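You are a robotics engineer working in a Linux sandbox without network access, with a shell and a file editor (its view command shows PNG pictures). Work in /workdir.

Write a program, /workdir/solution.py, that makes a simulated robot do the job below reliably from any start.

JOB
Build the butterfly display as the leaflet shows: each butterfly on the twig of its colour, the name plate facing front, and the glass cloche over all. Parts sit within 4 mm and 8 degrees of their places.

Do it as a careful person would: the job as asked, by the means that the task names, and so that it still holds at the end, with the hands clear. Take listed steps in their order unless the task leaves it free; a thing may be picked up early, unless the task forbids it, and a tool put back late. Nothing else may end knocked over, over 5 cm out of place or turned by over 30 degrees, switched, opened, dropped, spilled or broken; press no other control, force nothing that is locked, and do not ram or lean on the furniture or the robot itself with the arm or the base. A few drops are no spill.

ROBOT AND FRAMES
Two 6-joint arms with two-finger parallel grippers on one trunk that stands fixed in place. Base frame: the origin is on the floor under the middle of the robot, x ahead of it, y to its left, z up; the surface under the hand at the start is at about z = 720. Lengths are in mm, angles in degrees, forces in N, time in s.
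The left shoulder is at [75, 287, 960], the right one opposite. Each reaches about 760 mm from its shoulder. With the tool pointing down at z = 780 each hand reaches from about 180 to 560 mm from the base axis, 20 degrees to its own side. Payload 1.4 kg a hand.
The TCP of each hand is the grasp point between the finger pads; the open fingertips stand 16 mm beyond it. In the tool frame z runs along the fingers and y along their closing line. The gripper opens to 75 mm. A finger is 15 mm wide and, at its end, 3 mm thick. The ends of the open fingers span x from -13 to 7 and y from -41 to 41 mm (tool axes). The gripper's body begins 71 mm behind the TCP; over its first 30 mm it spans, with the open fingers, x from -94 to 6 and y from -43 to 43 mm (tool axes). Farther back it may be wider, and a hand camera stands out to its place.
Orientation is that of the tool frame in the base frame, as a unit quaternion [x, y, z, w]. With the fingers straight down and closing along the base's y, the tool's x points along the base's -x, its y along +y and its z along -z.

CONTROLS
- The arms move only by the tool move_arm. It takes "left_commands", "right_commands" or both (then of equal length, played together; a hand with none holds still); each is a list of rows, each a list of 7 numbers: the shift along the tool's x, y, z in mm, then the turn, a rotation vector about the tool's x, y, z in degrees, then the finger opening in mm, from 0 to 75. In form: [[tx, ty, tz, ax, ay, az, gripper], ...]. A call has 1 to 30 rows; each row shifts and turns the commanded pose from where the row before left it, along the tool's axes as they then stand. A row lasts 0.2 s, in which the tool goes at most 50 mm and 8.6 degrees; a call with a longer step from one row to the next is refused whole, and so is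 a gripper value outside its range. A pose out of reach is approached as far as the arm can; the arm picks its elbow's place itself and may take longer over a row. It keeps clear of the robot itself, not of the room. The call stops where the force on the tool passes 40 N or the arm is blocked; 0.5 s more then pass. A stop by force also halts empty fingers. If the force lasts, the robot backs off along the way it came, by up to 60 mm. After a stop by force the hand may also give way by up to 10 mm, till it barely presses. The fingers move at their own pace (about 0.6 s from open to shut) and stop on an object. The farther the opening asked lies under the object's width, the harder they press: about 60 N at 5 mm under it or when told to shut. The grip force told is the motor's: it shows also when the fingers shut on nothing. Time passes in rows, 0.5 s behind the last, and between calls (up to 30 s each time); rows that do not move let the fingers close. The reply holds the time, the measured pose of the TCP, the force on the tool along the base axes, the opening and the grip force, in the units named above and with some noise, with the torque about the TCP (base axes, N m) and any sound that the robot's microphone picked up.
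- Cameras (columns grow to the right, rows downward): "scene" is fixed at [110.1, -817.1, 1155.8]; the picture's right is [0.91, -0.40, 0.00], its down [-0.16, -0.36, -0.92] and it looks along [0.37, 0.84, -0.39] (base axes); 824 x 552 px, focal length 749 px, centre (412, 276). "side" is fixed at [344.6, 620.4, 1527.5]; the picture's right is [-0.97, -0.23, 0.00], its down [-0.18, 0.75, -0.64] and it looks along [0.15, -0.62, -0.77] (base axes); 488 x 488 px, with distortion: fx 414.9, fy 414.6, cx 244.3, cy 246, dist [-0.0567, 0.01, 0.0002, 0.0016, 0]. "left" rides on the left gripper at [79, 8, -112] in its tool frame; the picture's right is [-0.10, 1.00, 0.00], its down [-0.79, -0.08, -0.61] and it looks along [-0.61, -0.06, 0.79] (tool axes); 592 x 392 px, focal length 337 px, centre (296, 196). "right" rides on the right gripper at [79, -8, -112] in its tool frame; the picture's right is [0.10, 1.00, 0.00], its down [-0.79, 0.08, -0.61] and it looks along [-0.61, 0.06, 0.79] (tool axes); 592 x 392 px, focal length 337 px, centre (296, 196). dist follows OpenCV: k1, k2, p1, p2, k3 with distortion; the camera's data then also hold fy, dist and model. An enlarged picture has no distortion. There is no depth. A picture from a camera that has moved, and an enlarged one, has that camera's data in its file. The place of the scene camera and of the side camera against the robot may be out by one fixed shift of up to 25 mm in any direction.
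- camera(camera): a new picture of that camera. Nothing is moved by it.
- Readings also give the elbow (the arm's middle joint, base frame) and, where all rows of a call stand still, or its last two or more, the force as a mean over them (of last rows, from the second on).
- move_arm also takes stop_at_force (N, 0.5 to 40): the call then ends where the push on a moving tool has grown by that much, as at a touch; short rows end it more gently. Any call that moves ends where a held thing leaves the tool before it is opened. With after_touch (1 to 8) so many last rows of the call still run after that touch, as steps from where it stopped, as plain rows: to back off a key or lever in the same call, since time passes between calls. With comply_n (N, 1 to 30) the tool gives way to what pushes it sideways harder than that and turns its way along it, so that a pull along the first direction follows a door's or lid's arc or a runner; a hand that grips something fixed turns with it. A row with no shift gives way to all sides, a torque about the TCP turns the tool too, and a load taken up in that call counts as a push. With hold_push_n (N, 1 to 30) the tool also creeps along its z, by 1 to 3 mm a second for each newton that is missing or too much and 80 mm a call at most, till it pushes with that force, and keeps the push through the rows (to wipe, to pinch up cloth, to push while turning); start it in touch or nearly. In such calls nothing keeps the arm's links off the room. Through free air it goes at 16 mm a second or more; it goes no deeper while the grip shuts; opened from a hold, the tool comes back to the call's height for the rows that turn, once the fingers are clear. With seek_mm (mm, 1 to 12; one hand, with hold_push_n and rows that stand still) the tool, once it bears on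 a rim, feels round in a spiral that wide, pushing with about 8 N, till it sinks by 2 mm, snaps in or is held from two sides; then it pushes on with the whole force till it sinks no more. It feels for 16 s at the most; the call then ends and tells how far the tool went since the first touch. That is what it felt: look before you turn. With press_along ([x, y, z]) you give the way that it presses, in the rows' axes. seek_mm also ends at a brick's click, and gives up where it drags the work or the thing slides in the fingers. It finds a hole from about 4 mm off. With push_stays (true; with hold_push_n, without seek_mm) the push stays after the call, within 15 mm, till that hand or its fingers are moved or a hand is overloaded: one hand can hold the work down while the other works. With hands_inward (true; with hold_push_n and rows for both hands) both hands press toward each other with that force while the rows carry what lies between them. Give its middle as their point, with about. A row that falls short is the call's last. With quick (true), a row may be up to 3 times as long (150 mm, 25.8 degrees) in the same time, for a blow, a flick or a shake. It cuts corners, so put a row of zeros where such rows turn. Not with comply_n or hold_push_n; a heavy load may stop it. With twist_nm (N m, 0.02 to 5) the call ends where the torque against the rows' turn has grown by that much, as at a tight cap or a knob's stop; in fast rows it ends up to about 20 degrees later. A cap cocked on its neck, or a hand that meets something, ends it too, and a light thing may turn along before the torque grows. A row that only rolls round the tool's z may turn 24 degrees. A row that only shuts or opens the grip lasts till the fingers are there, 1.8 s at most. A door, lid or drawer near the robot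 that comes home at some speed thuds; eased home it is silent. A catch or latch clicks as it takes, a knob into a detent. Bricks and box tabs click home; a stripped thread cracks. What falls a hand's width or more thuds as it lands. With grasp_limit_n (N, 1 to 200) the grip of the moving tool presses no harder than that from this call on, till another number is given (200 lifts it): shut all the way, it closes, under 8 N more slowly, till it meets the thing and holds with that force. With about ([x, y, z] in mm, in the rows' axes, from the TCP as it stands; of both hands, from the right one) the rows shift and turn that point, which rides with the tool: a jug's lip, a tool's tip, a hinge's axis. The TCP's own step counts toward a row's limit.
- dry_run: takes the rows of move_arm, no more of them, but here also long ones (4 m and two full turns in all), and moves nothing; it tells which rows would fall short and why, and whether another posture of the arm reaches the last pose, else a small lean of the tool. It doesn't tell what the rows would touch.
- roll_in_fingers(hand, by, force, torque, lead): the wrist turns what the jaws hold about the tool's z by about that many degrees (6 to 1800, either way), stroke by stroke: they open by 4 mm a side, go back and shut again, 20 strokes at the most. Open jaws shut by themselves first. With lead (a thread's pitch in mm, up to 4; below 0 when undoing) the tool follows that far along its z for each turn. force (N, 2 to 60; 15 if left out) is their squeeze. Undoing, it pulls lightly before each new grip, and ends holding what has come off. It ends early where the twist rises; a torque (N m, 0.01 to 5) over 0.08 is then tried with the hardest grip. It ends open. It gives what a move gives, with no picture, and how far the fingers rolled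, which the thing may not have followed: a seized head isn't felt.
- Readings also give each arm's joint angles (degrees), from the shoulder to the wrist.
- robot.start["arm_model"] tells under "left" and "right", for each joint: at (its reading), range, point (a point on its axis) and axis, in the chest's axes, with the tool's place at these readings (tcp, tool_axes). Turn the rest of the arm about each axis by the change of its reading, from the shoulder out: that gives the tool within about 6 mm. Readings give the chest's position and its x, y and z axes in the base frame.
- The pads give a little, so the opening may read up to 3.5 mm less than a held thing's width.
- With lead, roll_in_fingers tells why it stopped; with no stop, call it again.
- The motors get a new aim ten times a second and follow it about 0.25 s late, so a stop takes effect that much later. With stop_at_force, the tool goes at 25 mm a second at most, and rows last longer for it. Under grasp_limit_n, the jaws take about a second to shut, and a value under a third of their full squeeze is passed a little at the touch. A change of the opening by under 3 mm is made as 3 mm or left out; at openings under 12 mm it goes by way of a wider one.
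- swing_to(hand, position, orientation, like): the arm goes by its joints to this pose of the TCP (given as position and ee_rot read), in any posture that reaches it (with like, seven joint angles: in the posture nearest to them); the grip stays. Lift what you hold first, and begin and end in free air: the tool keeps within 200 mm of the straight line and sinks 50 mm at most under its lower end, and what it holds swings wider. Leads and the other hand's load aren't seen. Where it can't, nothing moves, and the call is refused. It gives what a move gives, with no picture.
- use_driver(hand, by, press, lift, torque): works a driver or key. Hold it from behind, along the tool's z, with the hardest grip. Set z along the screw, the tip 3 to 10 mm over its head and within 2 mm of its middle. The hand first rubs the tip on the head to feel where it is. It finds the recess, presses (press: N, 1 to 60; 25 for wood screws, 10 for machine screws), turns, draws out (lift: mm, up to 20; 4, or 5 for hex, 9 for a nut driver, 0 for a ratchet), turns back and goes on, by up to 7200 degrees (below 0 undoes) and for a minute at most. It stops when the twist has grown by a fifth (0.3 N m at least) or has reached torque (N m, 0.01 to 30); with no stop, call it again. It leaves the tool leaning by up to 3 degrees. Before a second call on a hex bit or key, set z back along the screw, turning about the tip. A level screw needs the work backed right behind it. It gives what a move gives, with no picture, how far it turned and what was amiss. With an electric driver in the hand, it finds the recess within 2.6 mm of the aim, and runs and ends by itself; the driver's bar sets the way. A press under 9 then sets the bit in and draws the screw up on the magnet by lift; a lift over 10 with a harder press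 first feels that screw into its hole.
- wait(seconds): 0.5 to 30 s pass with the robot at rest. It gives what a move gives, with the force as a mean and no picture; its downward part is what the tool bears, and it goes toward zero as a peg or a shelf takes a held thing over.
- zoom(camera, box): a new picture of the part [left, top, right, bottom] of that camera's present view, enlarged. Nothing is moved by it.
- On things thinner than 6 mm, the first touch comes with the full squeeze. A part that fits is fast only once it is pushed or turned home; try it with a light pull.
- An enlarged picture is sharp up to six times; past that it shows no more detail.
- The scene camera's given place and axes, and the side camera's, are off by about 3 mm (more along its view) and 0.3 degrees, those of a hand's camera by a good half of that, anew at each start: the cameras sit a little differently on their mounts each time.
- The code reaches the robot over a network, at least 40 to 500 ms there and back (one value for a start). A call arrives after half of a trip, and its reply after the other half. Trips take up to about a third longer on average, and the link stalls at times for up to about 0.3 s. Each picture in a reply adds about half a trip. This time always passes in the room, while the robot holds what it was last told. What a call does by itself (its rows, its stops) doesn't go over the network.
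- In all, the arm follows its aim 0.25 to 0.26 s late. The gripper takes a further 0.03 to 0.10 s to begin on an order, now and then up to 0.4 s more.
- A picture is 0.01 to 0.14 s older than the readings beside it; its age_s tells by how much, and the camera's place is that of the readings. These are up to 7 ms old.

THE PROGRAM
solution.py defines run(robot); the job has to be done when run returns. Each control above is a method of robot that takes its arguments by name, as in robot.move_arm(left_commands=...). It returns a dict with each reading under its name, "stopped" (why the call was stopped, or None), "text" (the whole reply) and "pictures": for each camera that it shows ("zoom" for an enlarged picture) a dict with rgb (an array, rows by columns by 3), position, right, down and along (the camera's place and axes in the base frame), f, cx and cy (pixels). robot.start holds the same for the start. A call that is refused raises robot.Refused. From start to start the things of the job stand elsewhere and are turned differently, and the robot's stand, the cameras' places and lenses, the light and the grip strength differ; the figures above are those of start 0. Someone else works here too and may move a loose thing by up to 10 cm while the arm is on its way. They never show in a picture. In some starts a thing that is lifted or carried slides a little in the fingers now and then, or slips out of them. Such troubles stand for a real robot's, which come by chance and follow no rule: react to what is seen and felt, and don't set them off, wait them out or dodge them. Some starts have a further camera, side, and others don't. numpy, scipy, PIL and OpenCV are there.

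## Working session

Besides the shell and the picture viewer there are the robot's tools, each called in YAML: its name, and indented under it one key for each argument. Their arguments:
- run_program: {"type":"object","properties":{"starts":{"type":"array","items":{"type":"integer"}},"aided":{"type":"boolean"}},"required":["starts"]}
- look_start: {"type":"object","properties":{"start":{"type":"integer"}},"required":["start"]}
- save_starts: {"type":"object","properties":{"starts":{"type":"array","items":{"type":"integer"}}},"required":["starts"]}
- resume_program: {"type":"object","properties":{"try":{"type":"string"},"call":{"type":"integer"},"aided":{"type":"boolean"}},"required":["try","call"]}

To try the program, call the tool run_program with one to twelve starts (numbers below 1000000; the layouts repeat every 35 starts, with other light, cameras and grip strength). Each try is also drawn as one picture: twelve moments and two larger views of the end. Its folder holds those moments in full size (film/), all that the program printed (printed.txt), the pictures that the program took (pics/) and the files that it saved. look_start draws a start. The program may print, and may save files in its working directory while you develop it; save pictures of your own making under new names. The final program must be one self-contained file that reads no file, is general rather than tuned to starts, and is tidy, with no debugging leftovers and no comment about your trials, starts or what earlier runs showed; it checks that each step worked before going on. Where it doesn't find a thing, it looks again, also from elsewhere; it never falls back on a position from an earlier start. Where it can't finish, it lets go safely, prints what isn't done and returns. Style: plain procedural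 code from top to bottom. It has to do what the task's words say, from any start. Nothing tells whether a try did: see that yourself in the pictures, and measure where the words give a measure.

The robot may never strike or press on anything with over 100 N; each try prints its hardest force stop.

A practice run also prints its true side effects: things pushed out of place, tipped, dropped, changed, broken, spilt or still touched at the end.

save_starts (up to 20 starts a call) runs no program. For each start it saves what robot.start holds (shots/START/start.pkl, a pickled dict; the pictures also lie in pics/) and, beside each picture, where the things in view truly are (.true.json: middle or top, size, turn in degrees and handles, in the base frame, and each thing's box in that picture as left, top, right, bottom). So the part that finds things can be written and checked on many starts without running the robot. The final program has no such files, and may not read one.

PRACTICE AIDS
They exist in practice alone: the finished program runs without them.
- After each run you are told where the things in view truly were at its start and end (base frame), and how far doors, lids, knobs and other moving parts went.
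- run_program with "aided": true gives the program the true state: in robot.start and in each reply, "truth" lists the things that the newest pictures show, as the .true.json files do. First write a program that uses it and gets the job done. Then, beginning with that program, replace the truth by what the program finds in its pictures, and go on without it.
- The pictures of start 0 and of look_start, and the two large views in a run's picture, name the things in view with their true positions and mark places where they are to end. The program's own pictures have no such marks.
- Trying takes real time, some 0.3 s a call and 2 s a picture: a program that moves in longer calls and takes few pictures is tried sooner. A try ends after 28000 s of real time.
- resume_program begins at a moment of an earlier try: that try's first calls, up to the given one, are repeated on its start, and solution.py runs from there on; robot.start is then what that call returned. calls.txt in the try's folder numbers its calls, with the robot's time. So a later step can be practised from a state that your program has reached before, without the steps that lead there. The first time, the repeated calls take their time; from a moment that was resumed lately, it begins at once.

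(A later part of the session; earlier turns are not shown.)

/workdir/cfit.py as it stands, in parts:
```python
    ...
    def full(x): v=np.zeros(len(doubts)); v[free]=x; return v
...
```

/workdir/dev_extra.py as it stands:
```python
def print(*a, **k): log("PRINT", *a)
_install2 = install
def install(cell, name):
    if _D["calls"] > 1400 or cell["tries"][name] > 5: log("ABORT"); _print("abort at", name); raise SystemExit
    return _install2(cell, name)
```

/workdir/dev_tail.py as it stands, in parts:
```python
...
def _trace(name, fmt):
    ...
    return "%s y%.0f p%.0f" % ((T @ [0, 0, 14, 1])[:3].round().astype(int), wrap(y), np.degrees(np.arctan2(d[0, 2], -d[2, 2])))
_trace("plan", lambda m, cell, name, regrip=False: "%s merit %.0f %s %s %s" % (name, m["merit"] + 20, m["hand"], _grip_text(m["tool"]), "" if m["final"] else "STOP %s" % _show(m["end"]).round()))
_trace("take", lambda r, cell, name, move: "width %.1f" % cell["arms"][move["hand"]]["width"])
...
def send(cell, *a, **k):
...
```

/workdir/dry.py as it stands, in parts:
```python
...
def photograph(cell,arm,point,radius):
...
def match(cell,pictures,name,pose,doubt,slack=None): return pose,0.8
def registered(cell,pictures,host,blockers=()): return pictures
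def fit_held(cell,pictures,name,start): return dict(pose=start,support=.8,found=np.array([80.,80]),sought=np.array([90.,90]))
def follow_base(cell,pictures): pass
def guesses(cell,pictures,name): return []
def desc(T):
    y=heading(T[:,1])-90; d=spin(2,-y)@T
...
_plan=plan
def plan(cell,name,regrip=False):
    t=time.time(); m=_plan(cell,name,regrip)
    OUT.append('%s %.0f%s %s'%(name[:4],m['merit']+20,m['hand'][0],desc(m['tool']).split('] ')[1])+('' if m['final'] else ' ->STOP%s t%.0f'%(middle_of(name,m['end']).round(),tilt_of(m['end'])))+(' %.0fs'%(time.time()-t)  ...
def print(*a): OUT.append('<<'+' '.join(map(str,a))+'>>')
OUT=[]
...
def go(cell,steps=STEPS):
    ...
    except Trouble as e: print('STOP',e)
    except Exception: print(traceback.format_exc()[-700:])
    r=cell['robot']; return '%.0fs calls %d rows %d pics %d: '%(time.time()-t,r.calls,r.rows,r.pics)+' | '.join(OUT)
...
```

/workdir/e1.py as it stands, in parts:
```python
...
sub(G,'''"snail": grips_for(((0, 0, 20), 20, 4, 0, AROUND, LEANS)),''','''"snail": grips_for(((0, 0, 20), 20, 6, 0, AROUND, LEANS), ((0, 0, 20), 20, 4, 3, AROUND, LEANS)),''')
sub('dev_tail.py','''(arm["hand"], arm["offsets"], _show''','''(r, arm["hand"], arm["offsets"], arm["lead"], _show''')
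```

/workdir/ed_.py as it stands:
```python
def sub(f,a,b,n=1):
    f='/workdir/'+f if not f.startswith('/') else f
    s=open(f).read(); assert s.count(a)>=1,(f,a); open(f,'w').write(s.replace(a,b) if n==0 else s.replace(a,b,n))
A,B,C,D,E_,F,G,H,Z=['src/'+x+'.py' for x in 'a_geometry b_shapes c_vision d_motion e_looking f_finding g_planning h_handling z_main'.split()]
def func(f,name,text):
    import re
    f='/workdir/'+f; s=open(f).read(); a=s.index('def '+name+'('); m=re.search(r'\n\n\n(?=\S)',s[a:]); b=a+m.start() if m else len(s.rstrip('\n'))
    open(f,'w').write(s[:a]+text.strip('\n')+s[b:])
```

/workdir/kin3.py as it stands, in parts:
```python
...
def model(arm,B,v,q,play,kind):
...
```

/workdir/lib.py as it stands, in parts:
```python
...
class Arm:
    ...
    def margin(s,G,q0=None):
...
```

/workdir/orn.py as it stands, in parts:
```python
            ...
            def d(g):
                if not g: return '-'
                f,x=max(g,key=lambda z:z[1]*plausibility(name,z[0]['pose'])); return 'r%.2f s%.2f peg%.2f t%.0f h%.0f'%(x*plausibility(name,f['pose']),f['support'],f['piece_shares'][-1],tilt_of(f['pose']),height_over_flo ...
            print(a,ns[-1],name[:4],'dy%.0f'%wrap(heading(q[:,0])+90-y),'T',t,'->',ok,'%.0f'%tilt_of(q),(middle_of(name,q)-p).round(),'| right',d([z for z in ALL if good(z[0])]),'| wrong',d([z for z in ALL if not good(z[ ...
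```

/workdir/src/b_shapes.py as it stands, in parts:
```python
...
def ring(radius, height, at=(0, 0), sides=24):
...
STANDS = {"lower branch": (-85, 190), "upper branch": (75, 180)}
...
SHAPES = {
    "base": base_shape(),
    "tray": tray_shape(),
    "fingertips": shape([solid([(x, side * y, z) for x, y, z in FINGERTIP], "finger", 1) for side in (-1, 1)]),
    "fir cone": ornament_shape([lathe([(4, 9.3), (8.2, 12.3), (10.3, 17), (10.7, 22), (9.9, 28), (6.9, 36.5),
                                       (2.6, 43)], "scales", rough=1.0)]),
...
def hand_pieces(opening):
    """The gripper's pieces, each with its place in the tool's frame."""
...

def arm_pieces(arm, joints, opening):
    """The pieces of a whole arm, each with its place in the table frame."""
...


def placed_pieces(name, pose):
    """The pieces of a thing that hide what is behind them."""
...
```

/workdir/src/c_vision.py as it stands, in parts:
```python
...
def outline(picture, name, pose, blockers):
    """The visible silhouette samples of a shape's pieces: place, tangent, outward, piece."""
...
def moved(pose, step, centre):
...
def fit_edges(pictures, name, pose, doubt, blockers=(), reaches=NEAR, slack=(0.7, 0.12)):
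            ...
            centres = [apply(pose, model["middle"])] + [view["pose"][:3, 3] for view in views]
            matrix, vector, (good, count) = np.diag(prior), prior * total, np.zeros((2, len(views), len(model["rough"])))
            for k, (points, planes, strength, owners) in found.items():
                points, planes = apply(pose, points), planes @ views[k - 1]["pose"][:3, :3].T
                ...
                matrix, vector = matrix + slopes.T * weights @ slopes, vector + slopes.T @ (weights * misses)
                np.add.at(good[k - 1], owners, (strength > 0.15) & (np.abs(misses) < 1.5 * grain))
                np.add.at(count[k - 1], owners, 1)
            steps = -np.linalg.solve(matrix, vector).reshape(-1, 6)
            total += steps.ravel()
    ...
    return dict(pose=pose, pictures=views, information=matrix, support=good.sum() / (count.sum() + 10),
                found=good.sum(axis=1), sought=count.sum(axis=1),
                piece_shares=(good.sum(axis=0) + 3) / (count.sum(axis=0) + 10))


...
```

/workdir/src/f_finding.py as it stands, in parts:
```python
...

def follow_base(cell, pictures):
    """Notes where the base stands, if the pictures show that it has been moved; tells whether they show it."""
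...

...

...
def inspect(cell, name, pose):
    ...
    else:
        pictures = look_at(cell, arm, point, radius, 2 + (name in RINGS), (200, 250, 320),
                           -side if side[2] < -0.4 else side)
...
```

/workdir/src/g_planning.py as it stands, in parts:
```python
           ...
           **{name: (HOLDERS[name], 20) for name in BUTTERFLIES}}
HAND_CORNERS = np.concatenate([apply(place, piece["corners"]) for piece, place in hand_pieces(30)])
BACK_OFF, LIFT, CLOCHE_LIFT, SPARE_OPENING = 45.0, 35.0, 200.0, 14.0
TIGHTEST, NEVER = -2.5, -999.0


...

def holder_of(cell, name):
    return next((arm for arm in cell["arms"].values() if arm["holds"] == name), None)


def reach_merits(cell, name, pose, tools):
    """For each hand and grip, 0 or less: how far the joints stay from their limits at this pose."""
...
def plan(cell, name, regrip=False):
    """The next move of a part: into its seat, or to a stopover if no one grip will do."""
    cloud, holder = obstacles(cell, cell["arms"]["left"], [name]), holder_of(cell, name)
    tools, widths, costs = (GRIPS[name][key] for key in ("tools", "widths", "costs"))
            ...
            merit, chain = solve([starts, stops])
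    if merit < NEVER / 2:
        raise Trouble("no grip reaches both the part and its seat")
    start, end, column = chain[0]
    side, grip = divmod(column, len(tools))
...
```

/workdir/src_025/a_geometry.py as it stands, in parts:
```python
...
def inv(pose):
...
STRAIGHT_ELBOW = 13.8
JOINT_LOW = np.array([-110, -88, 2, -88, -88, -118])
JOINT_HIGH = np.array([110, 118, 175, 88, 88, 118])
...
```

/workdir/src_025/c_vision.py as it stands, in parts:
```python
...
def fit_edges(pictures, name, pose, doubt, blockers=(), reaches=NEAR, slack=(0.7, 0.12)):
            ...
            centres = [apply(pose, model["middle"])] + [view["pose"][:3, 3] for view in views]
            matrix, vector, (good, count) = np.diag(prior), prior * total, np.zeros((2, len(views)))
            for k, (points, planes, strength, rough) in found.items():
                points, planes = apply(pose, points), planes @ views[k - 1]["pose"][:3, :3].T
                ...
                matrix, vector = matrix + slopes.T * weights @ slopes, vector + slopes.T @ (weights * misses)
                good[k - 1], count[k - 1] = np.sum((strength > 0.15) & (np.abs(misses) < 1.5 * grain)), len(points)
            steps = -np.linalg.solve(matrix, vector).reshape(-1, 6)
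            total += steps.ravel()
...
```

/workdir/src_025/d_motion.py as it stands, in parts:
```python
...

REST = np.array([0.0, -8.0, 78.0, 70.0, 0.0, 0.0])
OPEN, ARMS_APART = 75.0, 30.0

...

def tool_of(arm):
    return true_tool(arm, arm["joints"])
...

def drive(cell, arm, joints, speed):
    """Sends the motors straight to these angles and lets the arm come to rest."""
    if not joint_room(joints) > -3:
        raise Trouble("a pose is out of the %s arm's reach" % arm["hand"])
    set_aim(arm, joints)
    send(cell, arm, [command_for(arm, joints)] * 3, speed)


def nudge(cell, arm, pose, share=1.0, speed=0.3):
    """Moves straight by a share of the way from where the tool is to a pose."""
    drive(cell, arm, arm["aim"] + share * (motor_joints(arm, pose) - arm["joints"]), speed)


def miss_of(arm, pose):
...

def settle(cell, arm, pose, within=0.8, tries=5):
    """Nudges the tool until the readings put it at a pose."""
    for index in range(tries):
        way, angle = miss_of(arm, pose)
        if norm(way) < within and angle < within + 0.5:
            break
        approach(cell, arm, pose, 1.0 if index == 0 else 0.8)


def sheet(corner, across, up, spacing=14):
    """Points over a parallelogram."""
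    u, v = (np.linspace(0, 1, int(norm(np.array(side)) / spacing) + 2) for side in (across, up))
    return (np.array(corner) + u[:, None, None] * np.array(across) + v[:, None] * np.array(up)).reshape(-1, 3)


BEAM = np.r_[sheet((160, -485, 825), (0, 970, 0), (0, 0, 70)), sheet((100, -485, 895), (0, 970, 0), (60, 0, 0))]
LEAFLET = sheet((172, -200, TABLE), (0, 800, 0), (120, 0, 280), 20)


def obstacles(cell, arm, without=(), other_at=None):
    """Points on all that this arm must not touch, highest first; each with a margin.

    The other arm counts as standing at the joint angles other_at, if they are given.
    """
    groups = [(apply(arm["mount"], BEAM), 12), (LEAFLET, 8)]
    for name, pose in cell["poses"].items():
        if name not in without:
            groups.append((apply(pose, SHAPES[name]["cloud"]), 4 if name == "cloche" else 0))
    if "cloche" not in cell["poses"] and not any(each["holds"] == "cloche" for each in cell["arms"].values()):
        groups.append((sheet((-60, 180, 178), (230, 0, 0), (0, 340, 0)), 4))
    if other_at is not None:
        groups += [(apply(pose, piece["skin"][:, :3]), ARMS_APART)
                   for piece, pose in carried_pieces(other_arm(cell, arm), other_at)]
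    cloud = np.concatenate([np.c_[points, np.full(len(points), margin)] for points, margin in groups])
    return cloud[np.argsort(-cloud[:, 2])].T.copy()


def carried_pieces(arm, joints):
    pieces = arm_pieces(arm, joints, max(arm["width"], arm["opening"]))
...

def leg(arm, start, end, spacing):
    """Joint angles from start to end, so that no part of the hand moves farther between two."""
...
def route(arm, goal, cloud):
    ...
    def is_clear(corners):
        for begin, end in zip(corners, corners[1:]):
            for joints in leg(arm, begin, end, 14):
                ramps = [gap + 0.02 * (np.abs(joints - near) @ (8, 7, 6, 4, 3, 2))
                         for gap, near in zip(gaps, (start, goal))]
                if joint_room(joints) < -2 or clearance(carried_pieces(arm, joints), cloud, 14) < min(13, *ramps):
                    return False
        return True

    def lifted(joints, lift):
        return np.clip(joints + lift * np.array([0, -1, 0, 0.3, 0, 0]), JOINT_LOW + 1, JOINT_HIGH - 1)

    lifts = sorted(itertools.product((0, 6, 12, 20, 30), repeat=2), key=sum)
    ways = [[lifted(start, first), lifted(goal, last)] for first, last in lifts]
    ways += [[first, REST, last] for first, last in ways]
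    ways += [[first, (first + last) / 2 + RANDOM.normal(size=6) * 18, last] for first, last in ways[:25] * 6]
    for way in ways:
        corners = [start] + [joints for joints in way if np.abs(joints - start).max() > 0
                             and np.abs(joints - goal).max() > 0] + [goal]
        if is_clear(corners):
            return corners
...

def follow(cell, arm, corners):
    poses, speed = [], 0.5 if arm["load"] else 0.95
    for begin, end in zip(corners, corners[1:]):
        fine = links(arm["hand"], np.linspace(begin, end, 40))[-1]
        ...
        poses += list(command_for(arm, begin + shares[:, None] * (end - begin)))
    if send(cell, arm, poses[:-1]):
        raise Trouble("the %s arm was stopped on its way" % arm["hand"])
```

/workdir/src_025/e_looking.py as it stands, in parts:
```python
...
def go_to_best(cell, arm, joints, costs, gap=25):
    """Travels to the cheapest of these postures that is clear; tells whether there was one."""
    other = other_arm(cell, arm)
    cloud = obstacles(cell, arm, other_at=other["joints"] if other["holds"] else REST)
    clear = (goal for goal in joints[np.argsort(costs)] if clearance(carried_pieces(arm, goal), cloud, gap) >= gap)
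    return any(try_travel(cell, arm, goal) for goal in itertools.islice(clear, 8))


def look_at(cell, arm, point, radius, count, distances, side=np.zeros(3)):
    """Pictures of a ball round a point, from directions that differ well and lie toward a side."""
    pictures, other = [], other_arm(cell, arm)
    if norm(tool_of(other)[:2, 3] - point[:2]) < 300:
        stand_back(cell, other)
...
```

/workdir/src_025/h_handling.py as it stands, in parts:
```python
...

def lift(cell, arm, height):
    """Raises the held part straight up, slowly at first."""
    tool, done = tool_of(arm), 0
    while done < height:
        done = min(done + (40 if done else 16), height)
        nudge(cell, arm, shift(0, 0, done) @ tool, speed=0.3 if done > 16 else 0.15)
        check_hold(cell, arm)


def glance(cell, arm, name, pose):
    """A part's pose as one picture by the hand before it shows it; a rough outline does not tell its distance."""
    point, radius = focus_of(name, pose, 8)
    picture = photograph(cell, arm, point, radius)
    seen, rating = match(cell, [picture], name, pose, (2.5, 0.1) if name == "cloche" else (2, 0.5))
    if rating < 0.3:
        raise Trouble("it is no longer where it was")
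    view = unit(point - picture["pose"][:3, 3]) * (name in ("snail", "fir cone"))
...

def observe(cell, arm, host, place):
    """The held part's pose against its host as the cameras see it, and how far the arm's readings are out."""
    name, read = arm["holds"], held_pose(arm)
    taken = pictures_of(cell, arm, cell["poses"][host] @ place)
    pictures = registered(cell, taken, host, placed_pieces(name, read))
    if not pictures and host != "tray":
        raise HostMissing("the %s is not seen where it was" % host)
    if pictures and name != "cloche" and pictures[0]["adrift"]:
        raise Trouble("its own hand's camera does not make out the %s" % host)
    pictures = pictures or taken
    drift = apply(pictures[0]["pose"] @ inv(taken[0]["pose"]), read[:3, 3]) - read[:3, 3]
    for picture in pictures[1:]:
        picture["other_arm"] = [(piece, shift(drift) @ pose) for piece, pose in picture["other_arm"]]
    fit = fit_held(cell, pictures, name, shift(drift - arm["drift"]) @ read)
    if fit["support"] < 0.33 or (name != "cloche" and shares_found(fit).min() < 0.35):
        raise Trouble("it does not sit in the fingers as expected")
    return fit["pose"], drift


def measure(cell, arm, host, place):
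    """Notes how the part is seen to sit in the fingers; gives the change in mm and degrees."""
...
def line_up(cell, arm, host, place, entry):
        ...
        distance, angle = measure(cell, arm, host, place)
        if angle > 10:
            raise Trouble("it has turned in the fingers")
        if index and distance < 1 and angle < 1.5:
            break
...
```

View /workdir/v/a.png

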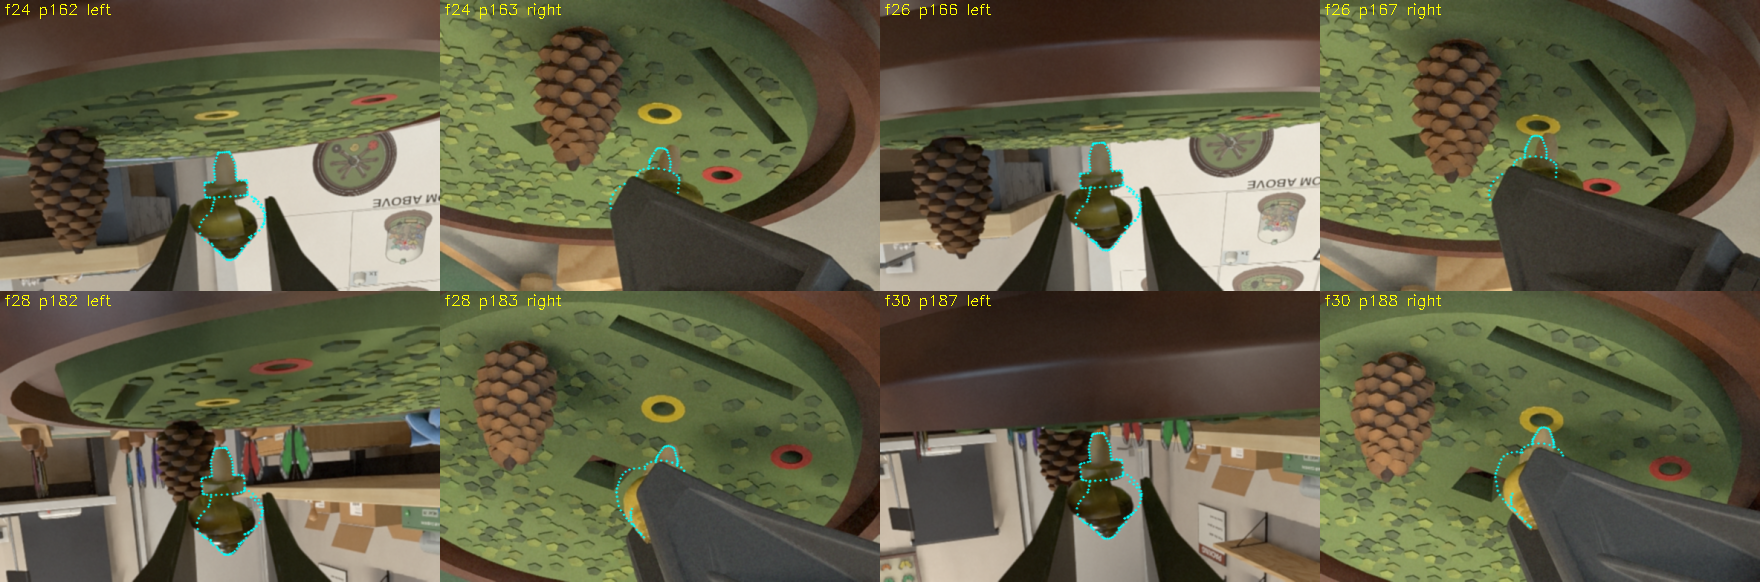

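```bash
cd /workdir && export OMP_NUM_THREADS=1 && python3 - <<'E'
from ed_ import *
# piece_shares out
sub(C,'''            matrix, vector, (good, count) = np.diag(prior), prior * total, np.zeros((2, len(views), len(model["rough"])))
''','''            matrix, vector, (good, count) = np.diag(prior), prior * total, np.zeros((2, len(views)))
''')
sub(C,'''                np.add.at(good[k - 1], owners, (strength > 0.15) & (np.abs(misses) < 1.5 * grain))
                np.add.at(count[k - 1], owners, 1)
''','''                good[k - 1], count[k - 1] = np.sum((strength > 0.15) & (np.abs(misses) < 1.5 * grain)), len(points)
''')
sub(C,'''                found=good.sum(axis=1), sought=count.sum(axis=1),
                piece_shares=(good.sum(axis=0) + 3) / (count.sum(axis=0) + 10))''','''                found=good, sought=count)''')
sub('orn.py',"'r%.2f s%.2f peg%.2f t%.0f h%.0f'","'r%.2f s%.2f t%.0f h%.0f'"); sub('orn.py',"f['piece_shares'][-1],","")
# robot body, leaflet
sub(D,'''BEAM = np.r_[sheet((160, -485, 825), (0, 970, 0), (0, 0, 70)), sheet((100, -485, 895), (0, 970, 0), (60, 0, 0))]
LEAFLET = sheet((172, -200, TABLE), (0, 800, 0), (120, 0, 280), 20)
''','''BODY = np.concatenate([sheet((160, -485, 825), (0, 970, 0), (0, 0, 70)),
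                       sheet((100, -485, 895), (0, 970, 0), (60, 0, 0))]
                      + [ring(radius, height, at, 16) for height in (930, 960, 990, 1020)
                         for radius, at in ((70, (0, 0)), (45, SHOULDER["left"]), (45, SHOULDER["right"]))])
LEAFLET, LEAFLET_FOOT = sheet((0, -200, TABLE), (0, 800, 0), (120, 0, 280), 20), 172.0
''')
func(D,'obstacles','''
def obstacles(cell, arm, without=(), other_at=None):
    """Points on all that this arm must not touch, highest first; each with a margin.

    The leaflet stands behind the tray and all parts. The other arm counts as standing
    at the joint angles other_at, if they are given.
    """
    things = {name: apply(pose, SHAPES[name]["cloud"]) for name, pose in cell["poses"].items()}
    foot = max([LEAFLET_FOOT] + [min(points[:, 0].max(), 250) for points in things.values()])
    groups = [(apply(arm["mount"], BODY), 12), (LEAFLET + (foot, 0, 0), 8 * (foot == LEAFLET_FOOT))]
    groups += [(points, 4 * (name == "cloche")) for name, points in things.items() if name not in without]
    if "cloche" not in things and not holder_of(cell, "cloche"):
        groups.append((sheet((-60, 180, 178), (230, 0, 0), (0, 340, 0)), 4))
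    if other_at is not None:
        groups += [(apply(pose, piece["skin"][:, :3]), ARMS_APART)
                   for piece, pose in carried_pieces(other_arm(cell, arm), other_at)]
    cloud = np.concatenate([np.c_[points, np.full(len(points), margin)] for points, margin in groups])
    return cloud[np.argsort(-cloud[:, 2])].T.copy()
''')
sub(G,'''def holder_of(cell, name):
    return next((arm for arm in cell["arms"].values() if arm["holds"] == name), None)


''','')
sub(D,'''def tool_of(arm):''','''def holder_of(cell, name):
    return next((arm for arm in cell["arms"].values() if arm["holds"] == name), None)


def tool_of(arm):''')
func(D,'drive','''
def drive(cell, arm, joints, speed):
    """Sends the motors straight to these angles, or as near as they can go, and lets the arm come to rest."""
    if np.isnan(joints).any():
        raise Trouble("a pose is out of the %s arm's reach" % arm["hand"])
    set_aim(arm, np.clip(joints, JOINT_LOW, JOINT_HIGH))
    send(cell, arm, [command_for(arm, arm["aim"])] * 3, speed)


def lag_of(arm):
    """How far the tool stays behind its aim; a load hides that."""
    return norm((true_tool(arm, arm["aim"]) - tool_of(arm))[:3, 3]) * (not arm["load"])
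''')
sub(A,'JOINT_LOW = np.array([-110, -88, 2, -88, -88, -118])','JOINT_LOW = np.array([-110, -88, 17, -88, -88, -118])')
func(D,'settle','''
def settle(cell, arm, pose, within=0.8, tries=5):
    """Nudges the tool until the readings put it at a pose; it goes back if something holds it up."""
    start = arm["aim"]
    for index in range(tries):
        way, angle = miss_of(arm, pose)
        if norm(way) < within and angle < within + 0.5:
            break
        approach(cell, arm, pose, 1.0 if index == 0 else 0.8)
        if lag_of(arm) > BLOCKED:
            drive(cell, arm, start, 0.3)
            raise Trouble("the %s hand met something" % arm["hand"])
''')
sub(D,'OPEN, ARMS_APART = 75.0, 30.0','OPEN, ARMS_APART, BLOCKED = 75.0, 30.0, 12.0')
sub(D,'''                if joint_room(joints) < -2 or clearance(carried_pieces(arm, joints), cloud, 14) < min(13, *ramps):
                    return False
''','''                if clearance(carried_pieces(arm, joints), cloud, 14) < min(13, *ramps):
                    return False
''')
sub(D,'''    def lifted(joints, lift):
        return np.clip(joints + lift * np.array([0, -1, 0, 0.3, 0, 0]), JOINT_LOW + 1, JOINT_HIGH - 1)

    lifts = sorted(itertools.product((0, 6, 12, 20, 30), repeat=2), key=sum)
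    ways = [[lifted(start, first), lifted(goal, last)] for first, last in lifts]
''','''    lifts = sorted(itertools.product((0, 6, 12, 20, 30), repeat=2), key=sum)
    ways = [[start + first * RAISE, goal + last * RAISE] for first, last in lifts]
''')
sub(D,'''        corners = [start] + [joints for joints in way if np.abs(joints - start).max() > 0
                             and np.abs(joints - goal).max() > 0] + [goal]
''','''        corners = [start] + [np.clip(joints, JOINT_LOW + 1, JOINT_HIGH - 1) for joints in way
                             if (joints != start).any() and (joints != goal).any()] + [goal]
''')
sub(D,'''REST = np.array([0.0, -8.0, 78.0, 70.0, 0.0, 0.0])''','''REST, RAISE = np.array([0.0, -8.0, 78.0, 70.0, 0.0, 0.0]), np.array([0.0, -1.0, 0.0, 0.3, 0.0, 0.0])''')
sub(D,'''def follow(cell, arm, corners):
    poses,''','''def follow(cell, arm, corners):
    """Goes through the corners of a way; a lag that is left at its end is taken out of the command."""
    poses,''')
sub(D,'''    if send(cell, arm, poses[:-1]):
        raise Trouble("the %s arm was stopped on its way" % arm["hand"])''','''    if send(cell, arm, poses[:-1]):
        raise Trouble("the %s arm was stopped on its way" % arm["hand"])
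    if lag_of(arm) > 1.5 * BLOCKED:
        drive(cell, arm, leg(arm["joints"], corners[-2], 60)[1], 0.3)
        raise Trouble("the %s arm met something" % arm["hand"])
    if lag_of(arm) > 0.5 * BLOCKED:
        arm["aim"] = (arm["aim"] + arm["joints"]) / 2
        arm["command"] = command_for(arm, arm["aim"])''')
sub(D,'def leg(arm, start, end, spacing):','def leg(start, end, spacing):'); sub(D,'leg(arm, begin, end, 14)','leg(begin, end, 14)')
func(H,'lift','''
def lift(cell, arm, height):
    """Raises the held part straight up, slowly at first; at the end of its reach the arm rises as it can."""
    tool, done = tool_of(arm), 0
    while done < height:
        step = min(40 if done else 16, height - done)
        goal = motor_joints(arm, shift(0, 0, done + step) @ tool)
        change = goal - arm["joints"] if joint_room(goal) > -2 else RAISE * step / 8
        drive(cell, arm, arm["aim"] + change, 0.3 if done else 0.15)
        check_hold(cell, arm)
        done += step
''')
sub(H,'''    picture = photograph(cell, arm, point, radius)
    seen, rating = match(''','''    picture = photograph(cell, arm, point, radius)
    if len(outline(picture, name, pose, standing_pieces(cell, [name]))[0]) < 20:
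        return pose
    seen, rating = match(''')
func(H,'observe','''
def observe(cell, arm, host, place):
    """The held part's pose against its host as the cameras see it, and how far the arm's readings are out."""
    name, read = arm["holds"], held_pose(arm)
    taken = pictures_of(cell, arm, cell["poses"][host] @ place)
    taken[0]["pose"] = shift(arm["drift"]) @ taken[0]["pose"]
    pictures = registered(cell, taken, host, placed_pieces(name, read))
    if not pictures and host != "tray":
        raise HostMissing("the %s is not seen where it was" % host)
    if host in STANDS and pictures[0]["adrift"]:
        raise Trouble("its own hand's camera does not make out the %s" % host)
    pictures = pictures or taken
    change = apply(pictures[0]["pose"] @ inv(taken[0]["pose"]), read[:3, 3]) - read[:3, 3]
    for picture in pictures[1:]:
        picture["other_arm"] = [(piece, shift(arm["drift"] + change) @ pose) for piece, pose in picture["other_arm"]]
    fit = fit_held(cell, pictures, name, shift(change) @ read)
    if fit["support"] < 0.33 or (name != "cloche" and shares_found(fit).min() < 0.35):
        raise Trouble("it does not sit in the fingers as expected")
    return fit["pose"], arm["drift"] + change
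''')
sub(H,'''        if angle > 10:
            raise Trouble("it has turned in the fingers")
''','''        stages = np.array([over(cell, arm, host, place, height) for height in (0, entry + HOVER)])
        if angle > 10 or joint_room(rough_joints(arm, stages)).min() < 0:
            raise Trouble("it has turned in the fingers")
''')
sub(G,'''    if merit < NEVER / 2:
        raise Trouble("no grip reaches both the part and its seat")
''','''    if merit < NEVER / 2:
        return None
''')
sub(G,'''    """The next move of a part: into its seat, or to a stopover if no one grip will do."""''','''    """The next move of a part: into its seat, or to a stopover if no one grip will do; None if there is none."""''')
func(H,'install','''
def deliver(cell, arm, move):
    """Puts the held part down, by new plans if need be; gives the move that did it, or None if it was laid aside."""
    name = arm["holds"]
    for attempt in range(7):
        try:
            put(cell, arm, move)
            return move
        except Trouble as trouble:
            check_hold(cell, arm)
            if not arm["holds"]:
                raise
            print("%s: %s; trying again" % (name, trouble))
            recover(cell, arm, move, trouble, attempt)
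        move = plan(cell, name, regrip=attempt > 3)
        if not move:
            break
    return set_down(cell, arm)


def install(cell, name):
    """Moves a part once, into its seat or toward it; tells whether it is then seen seated."""
    locate(cell, name)
    if is_seated(cell, name):
        return True
    if name != "cloche":
        mind_cloche(cell, cell["poses"][name][:3, 3])
    move = plan(cell, name)
    if not move:
        raise Trouble("no grip reaches both the part and its seat")
    arm = cell["arms"][move["hand"]]
    take(cell, name, move)
    if not arm["holds"]:
        return True
    move = deliver(cell, arm, move)
    if not move or not move["final"]:
        return False
    lookers = [arm] if name == "cloche" else cell["arms"].values()
    return seen_seated(cell, [photograph(cell, each, *focus_of(name, move["end"], 25)) for each in lookers], name)
''')
sub(F,'''def follow_base(cell, pictures):''','''def mind_cloche(cell, point):
    """Looks where the cloche stands now, if a hand at this point could meet it."""
    known = cell["poses"].get("cloche", shift(50, 350, TRAY))[:3, 3]
    if norm((point - known)[:2]) < 330:
        pictures = look_at(cell, nearer_arm(cell, known), known, 190, 2, (380, 420, 460))
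        pose, rating = cloche_guess(cell, pictures)
        if rating > SURE - 0.1:
            cell["poses"]["cloche"] = pose


def follow_base(cell, pictures):''')
sub(E_,'''    """Travels to the cheapest of these postures that is clear; tells whether there was one."""
    other = other_arm(cell, arm)
''','''    """Travels to the cheapest of these postures that is clear; tells whether there was one.

    The hand rather keeps well away from the glass, which may have been moved.
    """
    other = other_arm(cell, arm)
    if "cloche" in cell["poses"]:
        tools = inv(cell["poses"]["cloche"]) @ true_tool(arm, joints)
        corners = HAND_CORNERS @ np.swapaxes(tools[:, :3, :3], 1, 2) + tools[:, None, :3, 3]
        inside_by = np.minimum(190 - norm(corners[..., :2]), 225 - corners[..., 2]).max(axis=1)
        costs = costs + np.interp(inside_by, (0, 10, 100), (0, 10, 30))
''')
sub(G,'''HAND_CORNERS = np.concatenate([apply(place, piece["corners"]) for piece, place in hand_pieces(30)])
''','')
sub(B,'''def arm_pieces(arm, joints, opening):''','''HAND_CORNERS = np.concatenate([apply(place, piece["corners"]) for piece, place in hand_pieces(30)])


def arm_pieces(arm, joints, opening):''')
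sub(F,'(200, 250, 320),','(200, 250, 320, 380),')
sub('dev_tail.py','''_trace("plan", lambda m, cell, name, regrip=False: "%s''','''_trace("plan", lambda m, cell, name, regrip=False: m and "%s''')
sub('dry.py',"m=_plan(cell,name,regrip)\n","m=_plan(cell,name,regrip)\n    if not m: return m\n")
sub('dry.py',"def guesses(cell,pictures,name): return []","def guesses(cell,pictures,name): return []\ndef cloche_guess(cell,pictures): return None,0")
E
grep -n BEAM src/*.py *.py | head; (python3 dry.py 25/24 25/14 25/4 > /tmp/o1 2>&1 & python3 dry.py 25/22 21/18 25/11 > /tmp/o2 2>&1; wait); cat /tmp/o1 /tmp/o2
```

```text
ed.py:9:    groups = [(apply(arm["mount"], BEAM), 12), (LEAFLET, 8)]
solution.py:888:BEAM = np.r_[sheet((160, -485, 825), (0, 970, 0), (0, 0, 70)), sheet((100, -485, 895), (0, 970, 0), (60, 0, 0))]
solution.py:897:    groups = [(apply(arm["mount"], BEAM), 12), (LEAFLET, 8)]
s/025_start24/cp0075.pkl 3s calls 6 rows 60 pics 6: fir  -66l y10 p125 ->STOP[-150. -125.  -26.] t91 | <<    pose = glance(cell, arm, name, pose)
  File "/workdir/src/h_handling.py", line 42, in glance
    if len(outline(picture, name, pose, standing_pieces(cell, [name]))[0]) < 20:
           ~~~~~~~^^^^^^^^^^^^^^^^^^^^^^^^^^^^^^^^^^^^^^^^^^^^^^^^^^^^
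  File "/workdir/src/c_vision.py", line 134, in outline
    keep = keep[inside(picture, project(picture, apply(pose, edges[keep, :3])))]
                                ~~~~~~~^^^^^^^^^^^^^^^^^^^^^^^^^^^^^^^^^^^^^^^
  File "/workdir/src/c_vision.py", line 37, in project
    return local[..., :2] / np.maximum(local[..., 2:], 1) * picture["f"] + picture["centre"]
                                                            ~~~~~~~^^^^^
KeyError: 'f'
>>
s/025_start14/cp0080.pkl 1s calls 7 rows 82 pics 6: fir  2r y100 p10 | <<    pose = glance(cell, arm, name, pose)
  File "/workdir/src/h_handling.py", line 42, in glance
    if len(outline(picture, name, pose, standing_pieces(cell, [name]))[0]) < 20:
           ~~~~~~~^^^^^^^^^^^^^^^^^^^^^^^^^^^^^^^^^^^^^^^^^^^^^^^^^^^^
  File "/workdir/src/c_vision.py", line 134, in outline
    keep = keep[inside(picture, project(picture, apply(pose, edges[keep, :3])))]
                                ~~~~~~~^^^^^^^^^^^^^^^^^^^^^^^^^^^^^^^^^^^^^^^
  File "/workdir/src/c_vision.py", line 37, in project
    return local[..., :2] / np.maximum(local[..., 2:], 1) * picture["f"] + picture["centre"]
                                                            ~~~~~~~^^^^^
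KeyError: 'f'
>>
ns/025_start4/cp0075.pkl 5s calls 6 rows 68 pics 6: fir  -2l y90 p-30 | <<    pose = glance(cell, arm, name, pose)
  File "/workdir/src/h_handling.py", line 42, in glance
    if len(outline(picture, name, pose, standing_pieces(cell, [name]))[0]) < 20:
           ~~~~~~~^^^^^^^^^^^^^^^^^^^^^^^^^^^^^^^^^^^^^^^^^^^^^^^^^^^^
  File "/workdir/src/c_vision.py", line 134, in outline
    keep = keep[inside(picture, project(picture, apply(pose, edges[keep, :3])))]
                                ~~~~~~~^^^^^^^^^^^^^^^^^^^^^^^^^^^^^^^^^^^^^^^
  File "/workdir/src/c_vision.py", line 37, in project
    return local[..., :2] / np.maximum(local[..., 2:], 1) * picture["f"] + picture["centre"]
                                                            ~~~~~~~^^^^^
KeyError: 'f'
>>
s/025_start22/cp0075.pkl 1s calls 6 rows 68 pics 6: fir  -1l y-50 p40 | <<    pose = glance(cell, arm, name, pose)
  File "/workdir/src/h_handling.py", line 42, in glance
    if len(outline(picture, name, pose, standing_pieces(cell, [name]))[0]) < 20:
           ~~~~~~~^^^^^^^^^^^^^^^^^^^^^^^^^^^^^^^^^^^^^^^^^^^^^^^^^^^^
  File "/workdir/src/c_vision.py", line 134, in outline
    keep = keep[inside(picture, project(picture, apply(pose, edges[keep, :3])))]
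                                ~~~~~~~^^^^^^^^^^^^^^^^^^^^^^^^^^^^^^^^^^^^^^^
  File "/workdir/src/c_vision.py", line 37, in project
    return local[..., :2] / np.maximum(local[..., 2:], 1) * picture["f"] + picture["centre"]
                                                            ~~~~~~~^^^^^
KeyError: 'f'
>>
s/021_start18/cp0075.pkl 1s calls 6 rows 45 pics 6: fir  -1l y-50 p40 | <<    pose = glance(cell, arm, name, pose)
  File "/workdir/src/h_handling.py", line 42, in glance
    if len(outline(picture, name, pose, standing_pieces(cell, [name]))[0]) < 20:
           ~~~~~~~^^^^^^^^^^^^^^^^^^^^^^^^^^^^^^^^^^^^^^^^^^^^^^^^^^^^
  File "/workdir/src/c_vision.py", line 134, in outline
    keep = keep[inside(picture, project(picture, apply(pose, edges[keep, :3])))]
                                ~~~~~~~^^^^^^^^^^^^^^^^^^^^^^^^^^^^^^^^^^^^^^^
  File "/workdir/src/c_vision.py", line 37, in project
    return local[..., :2] / np.maximum(local[..., 2:], 1) * picture["f"] + picture["centre"]
                                                            ~~~~~~~^^^^^
KeyError: 'f'
>>
s/025_start11/cp0075.pkl 1s calls 6 rows 46 pics 6: fir  -2l y-150 p30 | <<    pose = glance(cell, arm, name, pose)
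  File "/workdir/src/h_handling.py", line 42, in glance
    if len(outline(picture, name, pose, standing_pieces(cell, [name]))[0]) < 20:
           ~~~~~~~^^^^^^^^^^^^^^^^^^^^^^^^^^^^^^^^^^^^^^^^^^^^^^^^^^^^
  File "/workdir/src/c_vision.py", line 134, in outline
    keep = keep[inside(picture, project(picture, apply(pose, edges[keep, :3])))]
                                ~~~~~~~^^^^^^^^^^^^^^^^^^^^^^^^^^^^^^^^^^^^^^^
  File "/workdir/src/c_vision.py", line 37, in project
    return local[..., :2] / np.maximum(local[..., 2:], 1) * picture["f"] + picture["centre"]
                                                            ~~~~~~~^^^^^
KeyError: 'f'
>>
```

```bash
cd /workdir && export OMP_NUM_THREADS=1 && python3 - <<'E'
from ed_ import *
sub('dry.py',"def guesses(cell,pictures,name): return []","def guesses(cell,pictures,name): return []\ndef outline(*a): return [range(99)]")
sub('dry.py',"traceback.format_exc()[-700:]","traceback.format_exc()[-400:]")
E
(python3 dry.py 25/24 25/14 25/4 > /tmp/o1 2>&1 & python3 dry.py 25/22 21/18 25/11 > /tmp/o2 2>&1; wait); cat /tmp/o1 /tmp/o2
```

```text
s/025_start24/cp0075.pkl 28s calls 397 rows 2851 pics 267: fir  -66l y10 p125 ->STOP[-150. -125.  -26.] t91 | fir  -9r y10 p60 | snai -2l y-180 p30 | toad 1l y-180 p-10 | name -8r y90 p0 | lowe 2r y90 p0 | blue -3r y90 p10 | whit -4r y-90 p-15 | gree -2r y-90 p0 | oran 0r y90 p0 | uppe -1l y0 p45 | pink -5r y90 p20 | yell -2r y-79 p0 | purp -3r y-90 p-10 | teal -1r y-90 p0 | red  -0r y-90 p-5 | cloc -3l y-60 p70
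s/025_start14/cp0080.pkl 51s calls 387 rows 2774 pics 262: fir  2r y100 p10 | snai -8l y40 p30 | toad -7l y-20 p60 | name -3r y90 p-5 | lowe 2r y-50 p0 | blue -1r y90 p0 | whit -2r y90 p5 | gree -1r y90 p0 | oran -0r y90 p0 | uppe -1l y0 p45 | pink -2r y90 p10 | yell -1r y79 p0 | purp -4r y-79 p0 | teal -2r y-90 p-5 | red  -2r y-90 p-15 | cloc -2l y-60 p65
ns/025_start4/cp0075.pkl 34s calls 383 rows 2577 pics 262: fir  -2l y90 p-30 | snai -9l y20 p60 | toad 2l y-150 p0 | name -3r y90 p0 | lowe 0l y-70 p30 | blue -6r y90 p20 | whit -10r y-90 p-20 | gree -4r y-90 p-15 | oran -2r y90 p0 | uppe -1l y-30 p30 | pink -10r y90 p30 | yell -6r y79 p15 | purp -5r y-79 p-10 | teal -4r y-79 p-15 | red  -3r y-79 p-10 | cloc -2l y-40 p65
s/025_start22/cp0075.pkl 32s calls 417 rows 2875 pics 271: fir  -1l y-50 p40 | snai -30l y10 p80 ->STOP[-150.  111.  -25.] t89 5s | snai -6l y10 p60 | toad 1l y-170 p-20 | name -3r y90 p0 | lowe -3r y0 p50 | blue -3r y-79 p-5 | whit -6r y-90 p-20 | gree -2r y-90 p-10 | oran -1r y90 p0 | uppe -20l y-120 p45 ->STOP[-150. -125.   -1.] t0 3s | uppe 1r y0 p15 | pink -6r y90 p25 | yell -2r y-79 p0 | purp -5r y-90 p-20 | teal -2r y-90 p-5 | red  -3r y-90 p-15 | cloc -3l y-60 p70
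s/021_start18/cp0075.pkl 25s calls 402 rows 2657 pics 276: fir  -1l y-50 p40 | snai -3l y50 p50 | toad -1l y-80 p50 | name -4r y90 p15 | lowe -28l y-30 p-30 ->STOP[-85. 174.   0.] t0 | lowe -1l y0 p50 | blue -17r y-90 p-20 | whit -30r y79 p40 | gree -31r y79 p35 | oran -27r y-101 p-5 | uppe -1l y-45 p45 | pink -45r y79 p40 | yell -19r y-90 p-10 | purp -15r y-101 p-15 | teal -14r y-101 p-20 | red  -21r y79 p40 | cloc -3l y-40 p75
s/025_start11/cp0075.pkl 86s calls 416 rows 2807 pics 274: fir  -2l y-150 p30 | snai -2l y160 p30 | toad -52l y-130 p160 ->STOP[-150. -125.  -17.] t158 4s | toad -27r y-180 p-110 ->STOP[-150. -420.  -27.] t76 | toad -0r y-180 p-30 | name -3r y90 p-5 | lowe 1r y130 p-20 | blue -6r y90 p20 | whit -10r y79 p20 | gree -6r y-90 p-15 | oran -2r y90 p0 | uppe -5l y15 p60 | pink -8r y90 p30 | <<pink butterfly: there is no clear way for the right arm>> | pink -8r y90 p30 | yell -5r y79 p15 | purp -6r y-79 p-10 | teal -4r y-90 p-20 | red  -3r y-79 p-10 | cloc -2l y-40 p65
```

```bash
cd /workdir && python3 build.py && cp -r src src_026
```

```text
2345 lines
```

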